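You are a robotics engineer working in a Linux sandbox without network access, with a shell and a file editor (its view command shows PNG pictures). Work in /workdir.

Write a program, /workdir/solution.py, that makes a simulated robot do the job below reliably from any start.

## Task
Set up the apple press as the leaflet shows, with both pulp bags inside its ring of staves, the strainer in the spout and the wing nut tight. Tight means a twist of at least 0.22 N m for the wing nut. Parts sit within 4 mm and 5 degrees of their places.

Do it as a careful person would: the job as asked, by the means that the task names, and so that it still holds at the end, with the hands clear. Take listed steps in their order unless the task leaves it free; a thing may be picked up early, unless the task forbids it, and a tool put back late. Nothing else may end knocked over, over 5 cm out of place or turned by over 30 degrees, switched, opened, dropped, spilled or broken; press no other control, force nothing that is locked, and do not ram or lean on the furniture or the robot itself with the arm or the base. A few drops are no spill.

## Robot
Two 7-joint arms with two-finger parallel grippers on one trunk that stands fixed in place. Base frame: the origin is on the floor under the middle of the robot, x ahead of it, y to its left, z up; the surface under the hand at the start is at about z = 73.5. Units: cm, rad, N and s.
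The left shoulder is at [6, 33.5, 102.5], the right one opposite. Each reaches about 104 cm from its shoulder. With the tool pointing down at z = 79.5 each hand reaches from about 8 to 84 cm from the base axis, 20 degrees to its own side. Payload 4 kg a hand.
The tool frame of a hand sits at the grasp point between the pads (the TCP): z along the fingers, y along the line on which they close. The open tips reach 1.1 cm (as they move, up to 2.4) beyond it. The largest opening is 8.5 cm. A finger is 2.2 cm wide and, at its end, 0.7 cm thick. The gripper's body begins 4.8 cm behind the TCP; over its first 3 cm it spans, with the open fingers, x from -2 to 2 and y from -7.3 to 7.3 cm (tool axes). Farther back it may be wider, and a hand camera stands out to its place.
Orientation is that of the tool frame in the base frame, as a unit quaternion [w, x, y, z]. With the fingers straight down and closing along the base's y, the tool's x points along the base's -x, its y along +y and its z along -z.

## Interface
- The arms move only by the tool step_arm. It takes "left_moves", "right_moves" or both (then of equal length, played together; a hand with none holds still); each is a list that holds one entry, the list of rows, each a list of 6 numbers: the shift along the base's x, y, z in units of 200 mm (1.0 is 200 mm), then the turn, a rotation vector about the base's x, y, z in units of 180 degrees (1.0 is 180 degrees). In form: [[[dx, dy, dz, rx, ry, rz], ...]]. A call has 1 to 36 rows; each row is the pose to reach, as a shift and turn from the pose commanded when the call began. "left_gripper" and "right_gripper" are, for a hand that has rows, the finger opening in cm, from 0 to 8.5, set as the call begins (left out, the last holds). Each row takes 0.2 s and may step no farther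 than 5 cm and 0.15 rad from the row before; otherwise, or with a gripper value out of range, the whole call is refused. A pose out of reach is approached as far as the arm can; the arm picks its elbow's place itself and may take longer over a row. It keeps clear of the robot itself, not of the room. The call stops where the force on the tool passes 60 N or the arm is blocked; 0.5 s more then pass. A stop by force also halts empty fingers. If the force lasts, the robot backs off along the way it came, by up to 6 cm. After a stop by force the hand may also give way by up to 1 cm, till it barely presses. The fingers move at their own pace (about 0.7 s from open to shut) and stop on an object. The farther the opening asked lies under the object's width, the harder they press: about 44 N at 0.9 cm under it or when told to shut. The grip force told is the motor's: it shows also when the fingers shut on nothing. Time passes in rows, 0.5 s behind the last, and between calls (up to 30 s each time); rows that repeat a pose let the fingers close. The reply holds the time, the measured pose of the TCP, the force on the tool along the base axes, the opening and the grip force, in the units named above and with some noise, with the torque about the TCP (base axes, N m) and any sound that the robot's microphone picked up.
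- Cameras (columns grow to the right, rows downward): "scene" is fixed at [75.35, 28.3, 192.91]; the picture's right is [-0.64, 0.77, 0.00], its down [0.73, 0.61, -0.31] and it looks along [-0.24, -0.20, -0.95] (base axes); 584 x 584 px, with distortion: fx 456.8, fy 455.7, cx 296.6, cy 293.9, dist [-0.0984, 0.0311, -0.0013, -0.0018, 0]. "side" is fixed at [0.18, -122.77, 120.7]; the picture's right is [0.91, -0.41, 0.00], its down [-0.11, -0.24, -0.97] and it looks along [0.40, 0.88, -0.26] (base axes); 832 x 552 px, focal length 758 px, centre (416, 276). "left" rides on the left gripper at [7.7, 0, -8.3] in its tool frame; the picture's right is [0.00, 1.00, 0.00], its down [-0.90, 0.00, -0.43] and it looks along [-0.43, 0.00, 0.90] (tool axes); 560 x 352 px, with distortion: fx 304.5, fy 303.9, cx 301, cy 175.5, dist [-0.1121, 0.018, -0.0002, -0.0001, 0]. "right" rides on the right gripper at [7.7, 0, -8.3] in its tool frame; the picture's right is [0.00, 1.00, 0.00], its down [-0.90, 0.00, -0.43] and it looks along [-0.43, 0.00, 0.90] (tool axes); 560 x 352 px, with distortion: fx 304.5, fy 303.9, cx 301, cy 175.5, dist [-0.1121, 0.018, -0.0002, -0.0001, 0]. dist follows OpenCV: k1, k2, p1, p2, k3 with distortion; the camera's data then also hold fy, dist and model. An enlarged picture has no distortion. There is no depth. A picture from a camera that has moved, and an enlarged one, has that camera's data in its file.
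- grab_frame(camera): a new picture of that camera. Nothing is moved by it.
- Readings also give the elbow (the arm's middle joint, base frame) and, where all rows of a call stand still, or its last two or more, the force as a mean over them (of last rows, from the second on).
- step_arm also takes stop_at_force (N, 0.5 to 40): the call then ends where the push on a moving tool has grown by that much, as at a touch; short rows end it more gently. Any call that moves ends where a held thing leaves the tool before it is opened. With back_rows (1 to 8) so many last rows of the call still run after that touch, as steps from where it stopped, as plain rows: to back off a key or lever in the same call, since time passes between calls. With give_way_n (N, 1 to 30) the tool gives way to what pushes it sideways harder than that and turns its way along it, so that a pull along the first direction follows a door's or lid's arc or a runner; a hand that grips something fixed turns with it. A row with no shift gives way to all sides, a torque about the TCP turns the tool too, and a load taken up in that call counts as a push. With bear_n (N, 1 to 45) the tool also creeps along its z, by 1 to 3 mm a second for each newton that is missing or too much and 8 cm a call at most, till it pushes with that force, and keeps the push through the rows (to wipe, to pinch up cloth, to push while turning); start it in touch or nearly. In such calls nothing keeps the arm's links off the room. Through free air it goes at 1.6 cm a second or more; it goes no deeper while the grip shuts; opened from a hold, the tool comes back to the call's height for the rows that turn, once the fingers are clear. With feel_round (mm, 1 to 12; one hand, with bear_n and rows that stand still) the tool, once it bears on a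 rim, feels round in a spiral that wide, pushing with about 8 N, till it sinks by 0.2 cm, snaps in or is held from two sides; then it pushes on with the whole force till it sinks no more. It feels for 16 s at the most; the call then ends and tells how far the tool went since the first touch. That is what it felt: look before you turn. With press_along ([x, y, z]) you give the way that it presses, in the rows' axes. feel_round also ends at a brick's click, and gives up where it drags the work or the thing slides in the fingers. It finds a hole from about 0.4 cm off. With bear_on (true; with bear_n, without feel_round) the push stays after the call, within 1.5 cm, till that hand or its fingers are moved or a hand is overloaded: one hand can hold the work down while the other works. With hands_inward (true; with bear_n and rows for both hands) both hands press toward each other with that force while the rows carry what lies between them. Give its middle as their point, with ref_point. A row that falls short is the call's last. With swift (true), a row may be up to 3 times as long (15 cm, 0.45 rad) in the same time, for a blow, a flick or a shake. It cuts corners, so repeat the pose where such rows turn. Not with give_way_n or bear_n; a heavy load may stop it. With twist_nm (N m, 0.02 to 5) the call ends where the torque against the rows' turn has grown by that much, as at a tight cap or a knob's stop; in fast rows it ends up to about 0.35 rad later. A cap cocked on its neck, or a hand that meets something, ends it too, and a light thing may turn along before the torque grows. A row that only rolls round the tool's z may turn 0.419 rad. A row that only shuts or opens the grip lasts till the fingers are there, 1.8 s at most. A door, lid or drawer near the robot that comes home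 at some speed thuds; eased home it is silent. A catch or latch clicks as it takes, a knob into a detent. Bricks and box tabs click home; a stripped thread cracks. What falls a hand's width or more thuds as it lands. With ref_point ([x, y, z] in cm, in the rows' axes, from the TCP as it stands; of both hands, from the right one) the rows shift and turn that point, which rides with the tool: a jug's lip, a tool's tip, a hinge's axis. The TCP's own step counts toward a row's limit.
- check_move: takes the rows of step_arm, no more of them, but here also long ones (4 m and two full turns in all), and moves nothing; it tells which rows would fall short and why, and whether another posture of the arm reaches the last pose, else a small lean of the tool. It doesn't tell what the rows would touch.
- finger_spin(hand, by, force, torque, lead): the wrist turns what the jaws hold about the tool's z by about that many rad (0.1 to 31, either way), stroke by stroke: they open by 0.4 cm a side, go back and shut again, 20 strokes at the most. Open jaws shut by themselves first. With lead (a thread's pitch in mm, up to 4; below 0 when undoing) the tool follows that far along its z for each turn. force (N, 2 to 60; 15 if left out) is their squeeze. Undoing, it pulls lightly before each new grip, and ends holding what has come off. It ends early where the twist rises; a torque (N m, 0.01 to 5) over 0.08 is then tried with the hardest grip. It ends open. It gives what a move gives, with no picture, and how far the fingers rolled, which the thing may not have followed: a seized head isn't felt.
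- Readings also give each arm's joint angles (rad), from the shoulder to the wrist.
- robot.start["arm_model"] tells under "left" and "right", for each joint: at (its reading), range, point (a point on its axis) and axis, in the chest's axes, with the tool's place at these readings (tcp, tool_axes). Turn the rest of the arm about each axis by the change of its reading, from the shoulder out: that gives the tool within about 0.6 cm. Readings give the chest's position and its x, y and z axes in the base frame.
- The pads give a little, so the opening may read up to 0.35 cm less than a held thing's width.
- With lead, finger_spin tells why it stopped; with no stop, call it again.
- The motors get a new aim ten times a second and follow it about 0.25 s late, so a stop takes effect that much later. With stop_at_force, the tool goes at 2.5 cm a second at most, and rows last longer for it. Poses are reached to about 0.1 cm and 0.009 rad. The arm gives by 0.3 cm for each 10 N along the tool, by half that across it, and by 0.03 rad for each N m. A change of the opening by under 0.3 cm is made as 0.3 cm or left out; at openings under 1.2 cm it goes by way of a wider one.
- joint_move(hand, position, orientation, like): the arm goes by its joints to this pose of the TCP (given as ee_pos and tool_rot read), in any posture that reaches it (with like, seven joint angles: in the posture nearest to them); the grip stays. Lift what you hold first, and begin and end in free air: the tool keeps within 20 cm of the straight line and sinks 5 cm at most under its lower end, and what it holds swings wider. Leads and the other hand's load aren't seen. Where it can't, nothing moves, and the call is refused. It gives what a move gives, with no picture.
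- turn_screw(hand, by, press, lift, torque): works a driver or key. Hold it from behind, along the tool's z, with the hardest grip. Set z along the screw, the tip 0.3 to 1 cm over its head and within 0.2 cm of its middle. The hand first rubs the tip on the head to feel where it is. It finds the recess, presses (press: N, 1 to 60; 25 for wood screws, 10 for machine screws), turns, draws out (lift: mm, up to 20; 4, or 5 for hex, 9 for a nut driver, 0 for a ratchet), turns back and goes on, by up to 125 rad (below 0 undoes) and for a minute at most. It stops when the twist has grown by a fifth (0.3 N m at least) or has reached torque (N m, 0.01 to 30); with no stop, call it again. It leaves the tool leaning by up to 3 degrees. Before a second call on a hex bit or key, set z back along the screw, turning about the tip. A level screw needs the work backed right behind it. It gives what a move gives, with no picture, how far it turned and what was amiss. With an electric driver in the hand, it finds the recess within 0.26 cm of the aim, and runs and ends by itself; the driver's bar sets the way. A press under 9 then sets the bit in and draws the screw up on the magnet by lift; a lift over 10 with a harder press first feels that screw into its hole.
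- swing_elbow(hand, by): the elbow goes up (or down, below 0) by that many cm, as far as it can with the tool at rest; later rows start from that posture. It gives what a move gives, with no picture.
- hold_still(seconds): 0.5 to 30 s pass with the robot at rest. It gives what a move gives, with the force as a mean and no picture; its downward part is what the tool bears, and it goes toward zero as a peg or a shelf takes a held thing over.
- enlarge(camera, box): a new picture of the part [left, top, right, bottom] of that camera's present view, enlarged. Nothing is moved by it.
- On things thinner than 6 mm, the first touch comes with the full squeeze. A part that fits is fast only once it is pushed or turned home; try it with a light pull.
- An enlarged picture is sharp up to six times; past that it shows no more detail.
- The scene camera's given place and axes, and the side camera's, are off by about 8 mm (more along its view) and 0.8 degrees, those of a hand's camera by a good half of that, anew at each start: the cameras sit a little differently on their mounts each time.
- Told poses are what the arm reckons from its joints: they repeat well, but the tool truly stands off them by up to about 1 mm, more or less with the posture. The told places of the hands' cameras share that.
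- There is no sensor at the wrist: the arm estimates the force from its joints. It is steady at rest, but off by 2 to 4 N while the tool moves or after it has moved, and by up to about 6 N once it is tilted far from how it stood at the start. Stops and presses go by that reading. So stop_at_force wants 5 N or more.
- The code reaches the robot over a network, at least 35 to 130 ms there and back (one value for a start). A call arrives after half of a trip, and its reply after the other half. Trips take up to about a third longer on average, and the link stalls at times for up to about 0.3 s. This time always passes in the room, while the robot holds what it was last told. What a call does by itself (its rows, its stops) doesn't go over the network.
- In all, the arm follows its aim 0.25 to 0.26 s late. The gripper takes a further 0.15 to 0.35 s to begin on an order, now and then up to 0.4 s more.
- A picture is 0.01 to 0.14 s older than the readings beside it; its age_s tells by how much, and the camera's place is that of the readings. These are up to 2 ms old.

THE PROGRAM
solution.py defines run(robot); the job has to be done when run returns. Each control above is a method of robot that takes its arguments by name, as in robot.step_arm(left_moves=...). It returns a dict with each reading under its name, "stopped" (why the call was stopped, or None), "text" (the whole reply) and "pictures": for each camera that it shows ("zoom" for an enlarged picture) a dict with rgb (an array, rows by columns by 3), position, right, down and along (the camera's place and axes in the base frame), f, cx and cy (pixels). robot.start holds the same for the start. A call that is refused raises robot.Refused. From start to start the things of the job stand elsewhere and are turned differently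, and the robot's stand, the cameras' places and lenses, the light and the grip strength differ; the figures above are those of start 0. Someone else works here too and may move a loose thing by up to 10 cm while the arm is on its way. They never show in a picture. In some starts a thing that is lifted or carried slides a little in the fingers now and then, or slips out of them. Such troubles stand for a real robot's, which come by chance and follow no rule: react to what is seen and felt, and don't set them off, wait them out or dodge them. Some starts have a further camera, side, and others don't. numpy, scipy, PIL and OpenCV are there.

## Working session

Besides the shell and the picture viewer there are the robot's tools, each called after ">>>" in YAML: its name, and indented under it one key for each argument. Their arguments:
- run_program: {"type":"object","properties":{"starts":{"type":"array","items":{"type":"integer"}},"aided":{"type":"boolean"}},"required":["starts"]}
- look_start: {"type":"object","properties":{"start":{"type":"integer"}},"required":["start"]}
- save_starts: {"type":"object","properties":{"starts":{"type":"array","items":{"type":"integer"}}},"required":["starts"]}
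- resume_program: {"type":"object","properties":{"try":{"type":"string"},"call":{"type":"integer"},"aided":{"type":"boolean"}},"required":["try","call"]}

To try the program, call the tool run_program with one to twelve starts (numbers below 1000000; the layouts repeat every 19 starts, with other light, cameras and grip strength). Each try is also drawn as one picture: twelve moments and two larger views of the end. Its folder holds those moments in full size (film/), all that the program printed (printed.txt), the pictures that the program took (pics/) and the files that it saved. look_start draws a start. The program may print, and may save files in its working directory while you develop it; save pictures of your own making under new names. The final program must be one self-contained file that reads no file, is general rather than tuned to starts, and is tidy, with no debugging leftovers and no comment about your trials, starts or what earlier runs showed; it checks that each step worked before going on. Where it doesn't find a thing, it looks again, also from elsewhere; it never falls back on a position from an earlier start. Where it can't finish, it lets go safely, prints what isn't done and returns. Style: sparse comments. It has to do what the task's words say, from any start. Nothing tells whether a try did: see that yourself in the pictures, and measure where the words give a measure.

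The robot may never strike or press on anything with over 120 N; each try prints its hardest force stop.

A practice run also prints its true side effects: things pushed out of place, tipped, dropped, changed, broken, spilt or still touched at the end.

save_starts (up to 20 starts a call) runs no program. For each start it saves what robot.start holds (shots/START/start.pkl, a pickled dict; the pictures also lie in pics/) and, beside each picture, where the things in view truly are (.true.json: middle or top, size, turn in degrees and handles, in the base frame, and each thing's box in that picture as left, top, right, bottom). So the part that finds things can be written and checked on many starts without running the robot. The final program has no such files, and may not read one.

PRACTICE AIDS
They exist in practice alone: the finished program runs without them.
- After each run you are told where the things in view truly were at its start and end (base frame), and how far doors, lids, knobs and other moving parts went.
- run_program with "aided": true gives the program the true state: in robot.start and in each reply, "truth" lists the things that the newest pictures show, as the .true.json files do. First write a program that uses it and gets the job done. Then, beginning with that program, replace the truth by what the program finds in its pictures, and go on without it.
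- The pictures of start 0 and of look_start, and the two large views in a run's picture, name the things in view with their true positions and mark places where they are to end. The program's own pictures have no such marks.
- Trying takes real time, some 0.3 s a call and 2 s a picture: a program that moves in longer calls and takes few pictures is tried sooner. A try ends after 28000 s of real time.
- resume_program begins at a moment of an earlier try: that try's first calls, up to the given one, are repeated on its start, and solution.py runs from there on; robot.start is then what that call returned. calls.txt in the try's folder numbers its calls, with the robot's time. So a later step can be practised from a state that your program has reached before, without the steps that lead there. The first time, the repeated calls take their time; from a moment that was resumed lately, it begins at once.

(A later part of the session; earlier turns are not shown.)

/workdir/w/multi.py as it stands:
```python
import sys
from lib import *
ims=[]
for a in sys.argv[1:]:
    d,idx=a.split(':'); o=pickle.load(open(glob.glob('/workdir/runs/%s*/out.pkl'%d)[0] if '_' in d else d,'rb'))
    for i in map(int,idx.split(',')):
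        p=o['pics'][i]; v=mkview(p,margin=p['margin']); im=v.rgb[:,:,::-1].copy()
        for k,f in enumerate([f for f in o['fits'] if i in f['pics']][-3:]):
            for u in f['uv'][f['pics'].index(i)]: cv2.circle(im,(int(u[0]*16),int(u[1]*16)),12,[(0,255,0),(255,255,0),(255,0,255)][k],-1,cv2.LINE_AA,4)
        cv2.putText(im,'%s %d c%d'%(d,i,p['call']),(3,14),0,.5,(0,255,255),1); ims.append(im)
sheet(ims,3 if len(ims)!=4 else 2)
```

View /workdir/w/a.png

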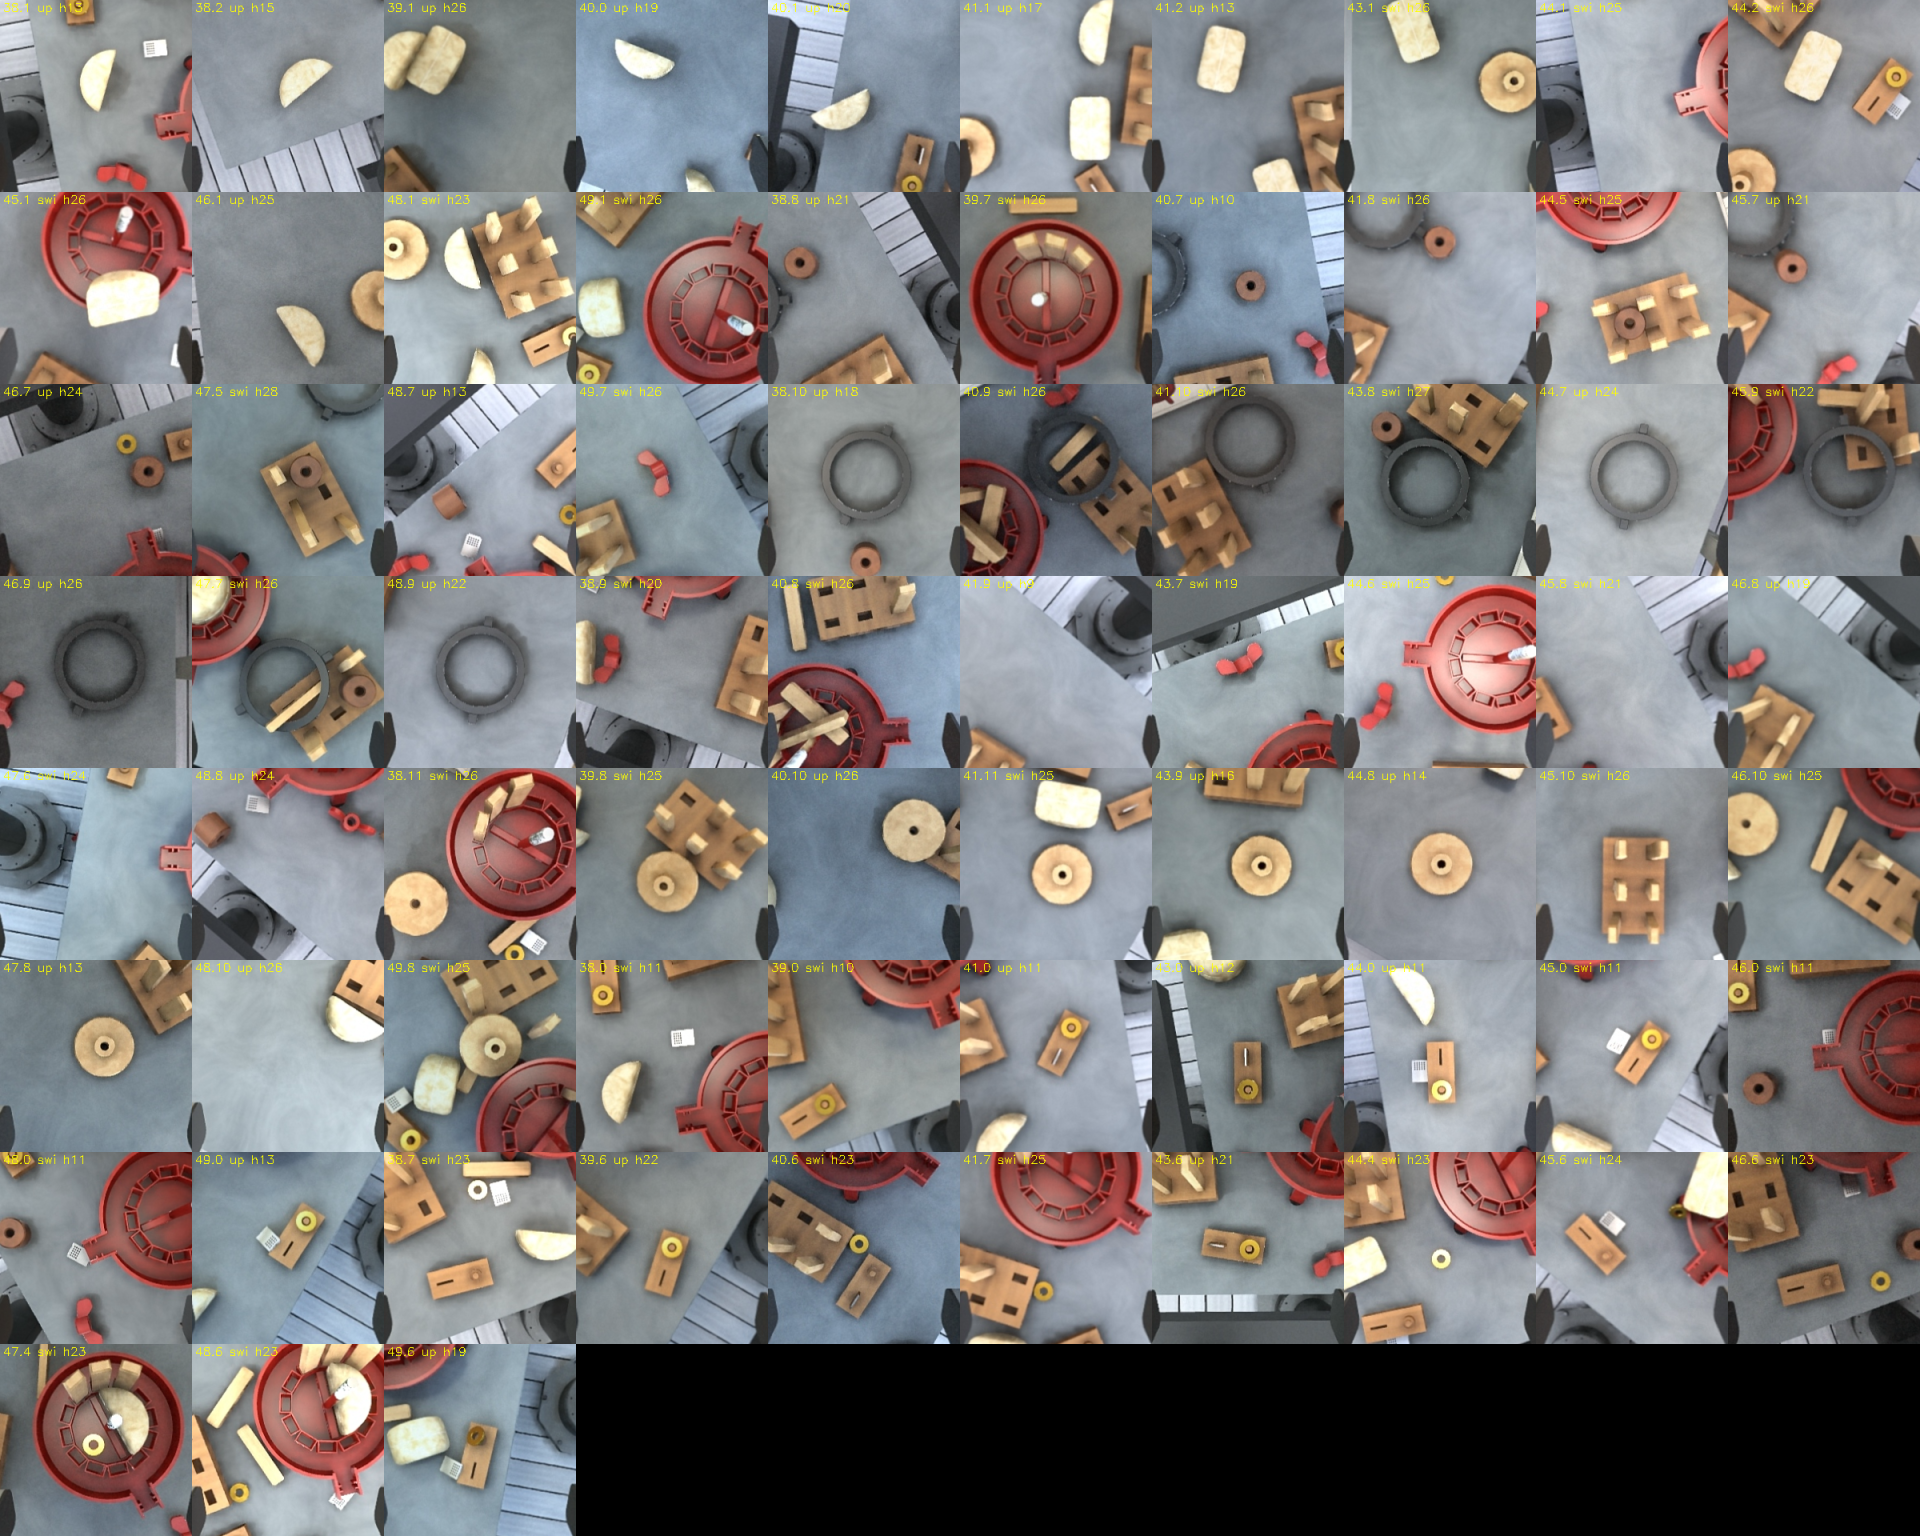

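```bash
cd /workdir/w && grep -E "search|fit " ../runs/019_start42/log.txt | cut -c1-150 | tail -18; python multi.py 019_start42:6,7,8,19,20,21; python - <<'E'
import cv2
im=cv2.imread('/workdir/w/a.png'); cv2.imwrite('/workdir/w/a.png',cv2.resize(im,None,fx=.75,fy=.75,interpolation=cv2.INTER_AREA))
E
```

```text
[22] search pan [0, 1] [('0.73', '(51.19 12.68 73.50 y180.0 t0.0)')]
[34] fit pan pics [9, 10, 11, 12, 13] (51.18 12.47 73.50 y179.4 t0.0) moved [-0.01 -0.21  0.  ] [ 0.    0.   -0.61] sup 0.97
[45] fit pan pics [14, 15, 16, 17, 18] (51.16 12.43 73.50 y179.2 t0.0) moved [-0.02 -0.04  0.  ] [ 0.    0.   -0.21] sup 0.96
[45] search leaflet [0, 1] [('0.84', '(72.01 -13.52 73.50 y7.5 t0.0)'), ('0.47', '(94.80 -37.40 73.50 y81.5 t0.0)')]
[45] search rack [0, 1] [('0.79', '(58.68 36.68 73.50 y20.0 t0.0)'), ('0.75', '(56.54 -5.46 73.50 y-1.5 t0.0)')]
[45] search rack [0, 1] [('0.75', '(56.54 -5.46 73.50 y-1.5 t0.0)'), ('0.27', '(59.01 48.67 73.50 y98.0 t0.0)')]
[45] search plate [0, 1] [('0.93', '(58.29 52.68 73.50 y0.0 t0.0)'), ('0.46', '(39.02 63.49 73.50 y0.0 t0.0)')]
[45] search tray [0, 1] [('1.00', '(42.41 32.00 73.50 y80.0 t0.0)'), ('0.67', '(40.84 64.47 73.50 y125.5 t0.0)')]
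[45] search wing nut [0, 1] [('0.99', '(38.28 -8.92 74.90 y-135.5 t90.0)')]
[45] search pulp bag [0, 1] [('0.99', '(41.20 63.82 73.50 y37.5 t0.0)'), ('0.52', '(82.67 56.94 73.50 y-158.0 t0.0)')]
[45] search pulp bag [0, 1] [('0.52', '(82.67 56.94 73.50 y-158.0 t0.0)'), ('0.49', '(36.01 51.55 73.50 y-153.0 t0.0)')]
[45] search jug [0, 1] [('0.50', '(87.10 58.76 73.50 y0.0 t0.0)'), ('0.00', '(59.87 -45.13 73.50 y0.0 t0.0)')]
[45] search hoop [0, 1] [('0.62', '(55.55 -29.23 73.50 y0.0 t0.0)'), ('0.38', '(22.29 34.05 73.50 y0.0 t0.0)')]
[45] search block [0, 1] [('1.00', '(31.39 3.76 73.50 y0.0 t0.0)'), ('0.48', '(35.36 50.31 73.50 y0.0 t0.0)')]
[48] fit pulp bag pics [19] (41.03 63.88 73.50 y37.8 t0.0) moved [-0.17  0.06  0.  ] [0.   0.   0.26] sup 0.92
[50] fit pulp bag pics [20] (82.67 56.94 73.50 y-158.0 t0.0) moved [0. 0. 0.] [0. 0. 0.] sup 0.00
[52] search pulp bag [21] [('0.43', '(96.92 62.68 73.50 y17.5 t0.0)'), ('0.36', '(88.35 67.95 73.50 y96.5 t0.0)')]
```

View /workdir/w/a.png

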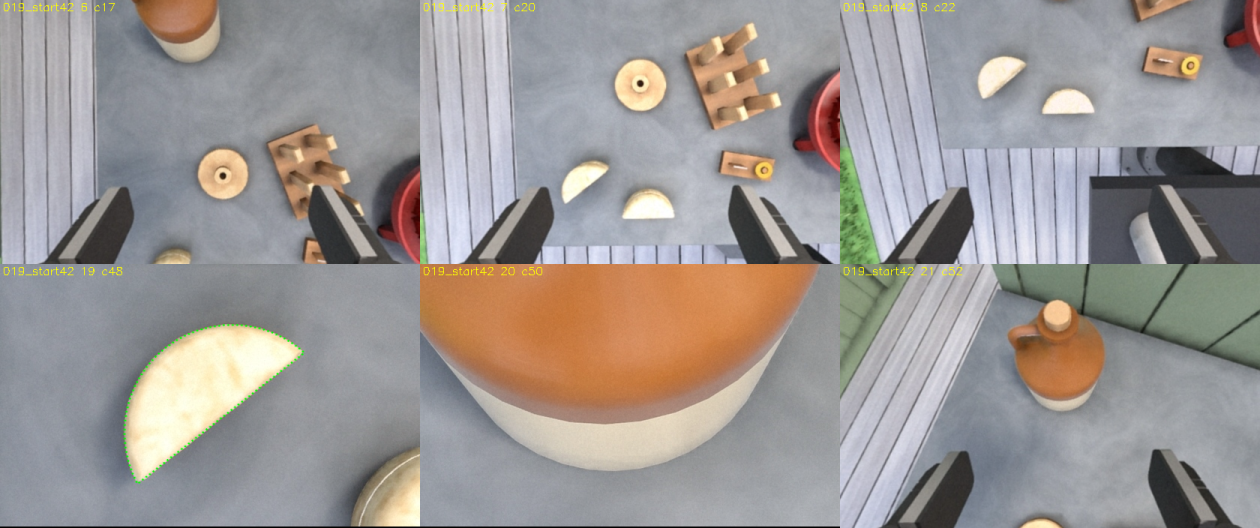

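```bash
cd /workdir && wc -l src/* && cat build.sh && cat src/00_head.py src/10_arm.py
```

```text
  124 src/00_head.py
  147 src/10_arm.py
  215 src/20_parts.py
  258 src/30_vision.py
  111 src/40_motion.py
   73 src/45_grasps.py
  103 src/50_scene.py
  195 src/60_job.py
 1226 total
#!/bin/bash
# build.sh            -> final solution;  build.sh w/x.py -> debug build with that driver
cd /workdir
if [ -z "$1" ]; then cat src/*.py > solution.py; else cat src/*.py w/dbg.py "$1" > solution.py; fi
python -c "import ast;ast.parse(open('/workdir/solution.py').read())"
"""Sets up the apple press: strainer, bags, staves, hoop, plate, block, washer, wing nut."""
import collections
import functools
import itertools

import cv2
import numpy as np
from scipy.spatial.transform import Rotation

PI = np.pi
rad = np.radians
inv = np.linalg.inv
UP = np.array([0.0, 0.0, 1.0])
TABLE = 73.5


class Trouble(Exception):
    """A step did not work out; the job may try it again."""


class Astray(Trouble):
    """A thing is not where it was taken to be."""

    def __init__(self, thing, how):
        super().__init__("the %s %s" % (thing.shape.name, how))
        self.thing = thing


# ---------------------------------------------------------------- geometry (cm, rad; poses are 4 x 4)

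def rot_z(a):
    c, s = np.cos(a), np.sin(a)
    return np.array([[c, -s, 0], [s, c, 0], [0, 0, 1.0]])


def rot_y(a):
    c, s = np.cos(a), np.sin(a)
    return np.array([[c, 0, s], [0, 1.0, 0], [-s, 0, c]])


def rot_v(v):
    return cv2.Rodrigues(np.array(v, float))[0]


def log_r(R):
    return Rotation.from_matrix(R).as_rotvec()


def wrap(a, period=2 * PI):
    return (a + period / 2) % period - period / 2


def norm(v):
    return float(np.linalg.norm(v))


def unit(v):
    return v / norm(v)


def pose(p=(0, 0, 0), R=np.eye(3)):
    T = np.eye(4)
    T[:3, :3], T[:3, 3] = R, p
    return T


def flat(x=0.0, y=0.0, z=0.0, yaw=0.0):
    return pose((x, y, z), rot_z(yaw))


def pos(T):
    return T[:3, 3]


def yaw_of(T):
    return np.arctan2(T[1, 0], T[0, 0])


def tilt_of(T):
    return np.arccos(min(abs(T[2, 2]), 1))


def apply(T, points):
    return np.asarray(points, float) @ T[:3, :3].T + T[:3, 3]


def shifted(T, shift):
    return pose(pos(T) + shift, T[:3, :3])


def raised(T, height):
    return shifted(T, height * UP)


def turned(T, turn, point):
    """T turned by a rotation vector about a point."""
    R = rot_v(turn)
    return pose(point + R @ (pos(T) - point), R @ T[:3, :3])


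def difference(A, B):
    """Shift and rotation vector that lead from A to B."""
    return pos(B) - pos(A), log_r(B[:3, :3] @ A[:3, :3].T)


def blend(A, B, t):
    shift, turn = difference(A, B)
    return pose(pos(A) + t * shift, rot_v(t * turn) @ A[:3, :3])


def between(stations, step, turn_step):
    """Poses in short steps from the first station through the others."""
    poses = []
    for A, B in zip(stations, stations[1:]):
        shift, turn = difference(A, B)
        n = int(max(norm(shift) / step, norm(turn) / turn_step)) + 1
        poses += [blend(A, B, k / n) for k in range(1, n + 1)]
    return poses


def hand_rot(yaw, pitch=0.0):
    """Fingers down, camera behind the heading yaw; pitch swings the fingers under the camera."""
    return rot_z(yaw) @ rot_y(pitch) @ np.diag([-1.0, 1.0, -1.0])



# ---------------------------------------------------------------- arms

CAMERA_PITCH = np.arcsin(0.43)
MOUNT = pose((7.7, 0.0, -8.3), rot_y(-CAMERA_PITCH) @ rot_z(PI / 2))
WIDE = 8.5


def reach(gap):
    """How far the finger tips stand beyond the TCP at this opening."""
    return 2.42 - 5.7 * (1 - np.sqrt(1 - ((gap / 2 - 0.6) / 5.7) ** 2))


def floats(values):
    return [float(v) for v in values]


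class Arm:
    def __init__(self, robot, side):
        self.robot, self.side = robot, side
        self.sign = 1.0 if side == "left" else -1.0
        self.mirror = np.diag([1.0, self.sign, 1.0])
        model = robot.start["arm_model"][side]
        points = np.array(model["point"])
        self.shoulder = points[1] + robot.start["chest position"]
        self.upper, self.fore = norm(points[3] - points[1]), norm(points[5] - points[3])
        self.hand = norm(points[5] - model["tcp"])
        self.low, self.high = np.array(model["range"]).T
        self.lens = robot.start["pictures"][side]
        self.cam_error, self.calibrated = np.eye(4), False
        self.held, self.held_gap = None, 0.0
        self.read(robot.start)

    def read(self, reply, aim=None):
        s = self.side
        w, x, y, z = reply[s + "_tool_rot"]
        self.T = pose(reply[s + "_ee_pos"], Rotation.from_quat([x, y, z, w]).as_matrix())
        self.q = np.array(reply[s + "_joint angles"], float)
        self.force = np.array(reply[s + "_force"], float)
        self.torque = np.array(reply[s + "_torque"], float)
        self.gap = float(np.clip(reply[s + "_finger_gap"], 0, WIDE))
        self.stopped, self.text = reply["stopped"], reply["text"]
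        self.aim = aim if aim is not None and not self.stopped and norm(pos(aim) - pos(self.T)) < 0.3 else self.T
        if self.held and self.gap < self.held_gap - min(0.8, 0.6 * self.held_gap):
            raise Astray(self.let_go(), "slipped out of the fingers")

    def let_go(self, holder=None):
        thing, self.held = self.held, None
        thing.put(thing.T, holder)
        return thing

    def forward(self, q):
        R = rot_z(-q[0]) @ rot_y(q[1])
        p = self.upper * R[:, 2]
        R = R @ rot_z(q[2]) @ rot_y(q[3])
        p = p + self.fore * R[:, 2]
        R = R @ rot_z(q[4]) @ rot_y(q[5]) @ rot_z(q[6] + PI)
        M = self.mirror
        return pose(self.shoulder + M @ (p + self.hand * R[:, 2]), M @ R @ M)

    def solve(self, T):
        """Joint angles with the elbow up and a cost that grows near the limits, or (None, inf)."""
        M, R = self.mirror, T[:3, :3]
        w = M @ (pos(T) - self.hand * R[:, 2] - self.shoulder)
        d, a, b = norm(w), self.upper, self.fore
        if not 26.0 < d < a + b - 0.5:
            return None, np.inf
        u = w / d
        up = unit(UP - u[2] * u)
        aside = np.cross(up, u)
        along = (a * a - b * b + d * d) / (2 * d)
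        best = None, np.inf
        for swivel in (0.3, 0.0, 0.6, -0.3, 0.9):
            e = along * u + np.sqrt(a * a - along ** 2) * (np.cos(swivel) * up + np.sin(swivel) * aside)
            q1, q2 = -np.arctan2(e[1], e[0]), np.arccos(e[2] / a)
            F = rot_z(-q1) @ rot_y(q2)
            f = F.T @ (w - e) / b
            q3, q4 = np.arctan2(f[1], f[0]), np.arccos(min(f[2], 1))
            W = (F @ rot_z(q3) @ rot_y(q4)).T @ M @ R @ M
            q5, q6 = np.arctan2(W[1, 2], W[0, 2]), np.arccos(min(W[2, 2], 1))
            q = np.array([q1, q2, q3, q4, q5, q6, wrap(np.arctan2(W[2, 1], -W[2, 0]) - PI)])
            room = np.minimum(q - self.low, self.high - q)
            if room.min() < 0.1:
                continue
            tight = np.maximum(0, 1 - np.append(room, (q2, q6, 0.8 * (q4 - 0.15))) / 0.45)
            cost = 3 * (tight ** 2).sum() + 0.5 * (swivel - 0.3) ** 2 + 0.3 * max(0, abs(q5) - 1.2) ** 2
            if cost < best[1]:
                best = q, cost
            if cost < 0.05:
                break
        return best

    def arc(self, A, q0, B, q1):
        """The poses that the hand passes when the joints turn evenly."""
        errors = pos(A) - pos(self.forward(q0)), pos(B) - pos(self.forward(q1))
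        for t in np.linspace(0, 1, int(abs(q1 - q0).max() / 0.09 + norm(pos(B) - pos(A)) / 5) + 2):
            yield shifted(self.forward(q0 + t * (q1 - q0)), (1 - t) * errors[0] + t * errors[1])

    def swing(self, T, q):
        x, y, z, w = Rotation.from_matrix(T[:3, :3]).as_quat()
        try:
            self.read(self.robot.joint_move(hand=self.side, position=floats(pos(T)), orientation=floats((w, x, y, z)),
                                            like=floats(q)), T)
        except self.robot.Refused:
            self.move(*list(self.arc(self.T, self.q, T, q))[1:-1], T, step=4)

    def play(self, poses, grip=None, **options):
        """One call through these TCP poses."""
        steps = [difference(self.aim, T) for T in poses]
        options[self.side + "_moves"] = [[floats(np.r_[shift / 20, turn / PI]) for shift, turn in steps]]
        if grip is not None:
            options[self.side + "_gripper"] = float(np.clip(grip, 0, WIDE))
        self.read(self.robot.step_arm(**options), poses[-1])

    def move(self, *stations, step=2.5, **options):
        """Straight lines through these poses."""
        poses = between([self.aim, *stations], step, 0.1)
        while poses:
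            self.play(poses[:35] + poses[:35][-1:], **options)
            poses = [] if self.stopped else poses[35:]

    def settle(self, T, tolerance=0.06):
        for _ in range(3):
            shift, turn = difference(self.T, T)
            if norm(shift * [1, 1, 0.5]) < tolerance and norm(turn) < 0.007:
                return
            self.aim = blend(self.aim, self.T, 0.4)
            self.move(T)

    def jaws(self, opening):
        if abs(opening - self.gap) > 0.2:
            self.play([self.aim] * 2, grip=opening)

    def view(self, points=None):
        """A picture of the hand's camera, enlarged round the given points."""
        if points is None:
            picture = self.robot.grab_frame(camera=self.side)["pictures"][self.side]
        else:
            size = np.array(self.lens["rgb"].shape[1::-1], float)
            q = apply(inv(self.T @ MOUNT @ self.cam_error), points)
            uv = np.clip(q[:, :2] / np.maximum(q[:, 2:], 1) * self.lens["f"] + [self.lens["cx"], self.lens["cy"]], 0, size)
            half = size / 2 * np.clip(((np.ptp(uv, axis=0) + 8) / size).max(), 0.2, 1)
            middle = np.clip((uv.min(0) + uv.max(0)) / 2, half, size - half)
            picture = self.robot.enlarge(camera=self.side, box=floats(np.r_[middle - half, middle + half]))["pictures"]["zoom"]
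        return View(picture, pos(self.T), self.gap, self.cam_error, 0.15 if self.calibrated else 0.6)
```

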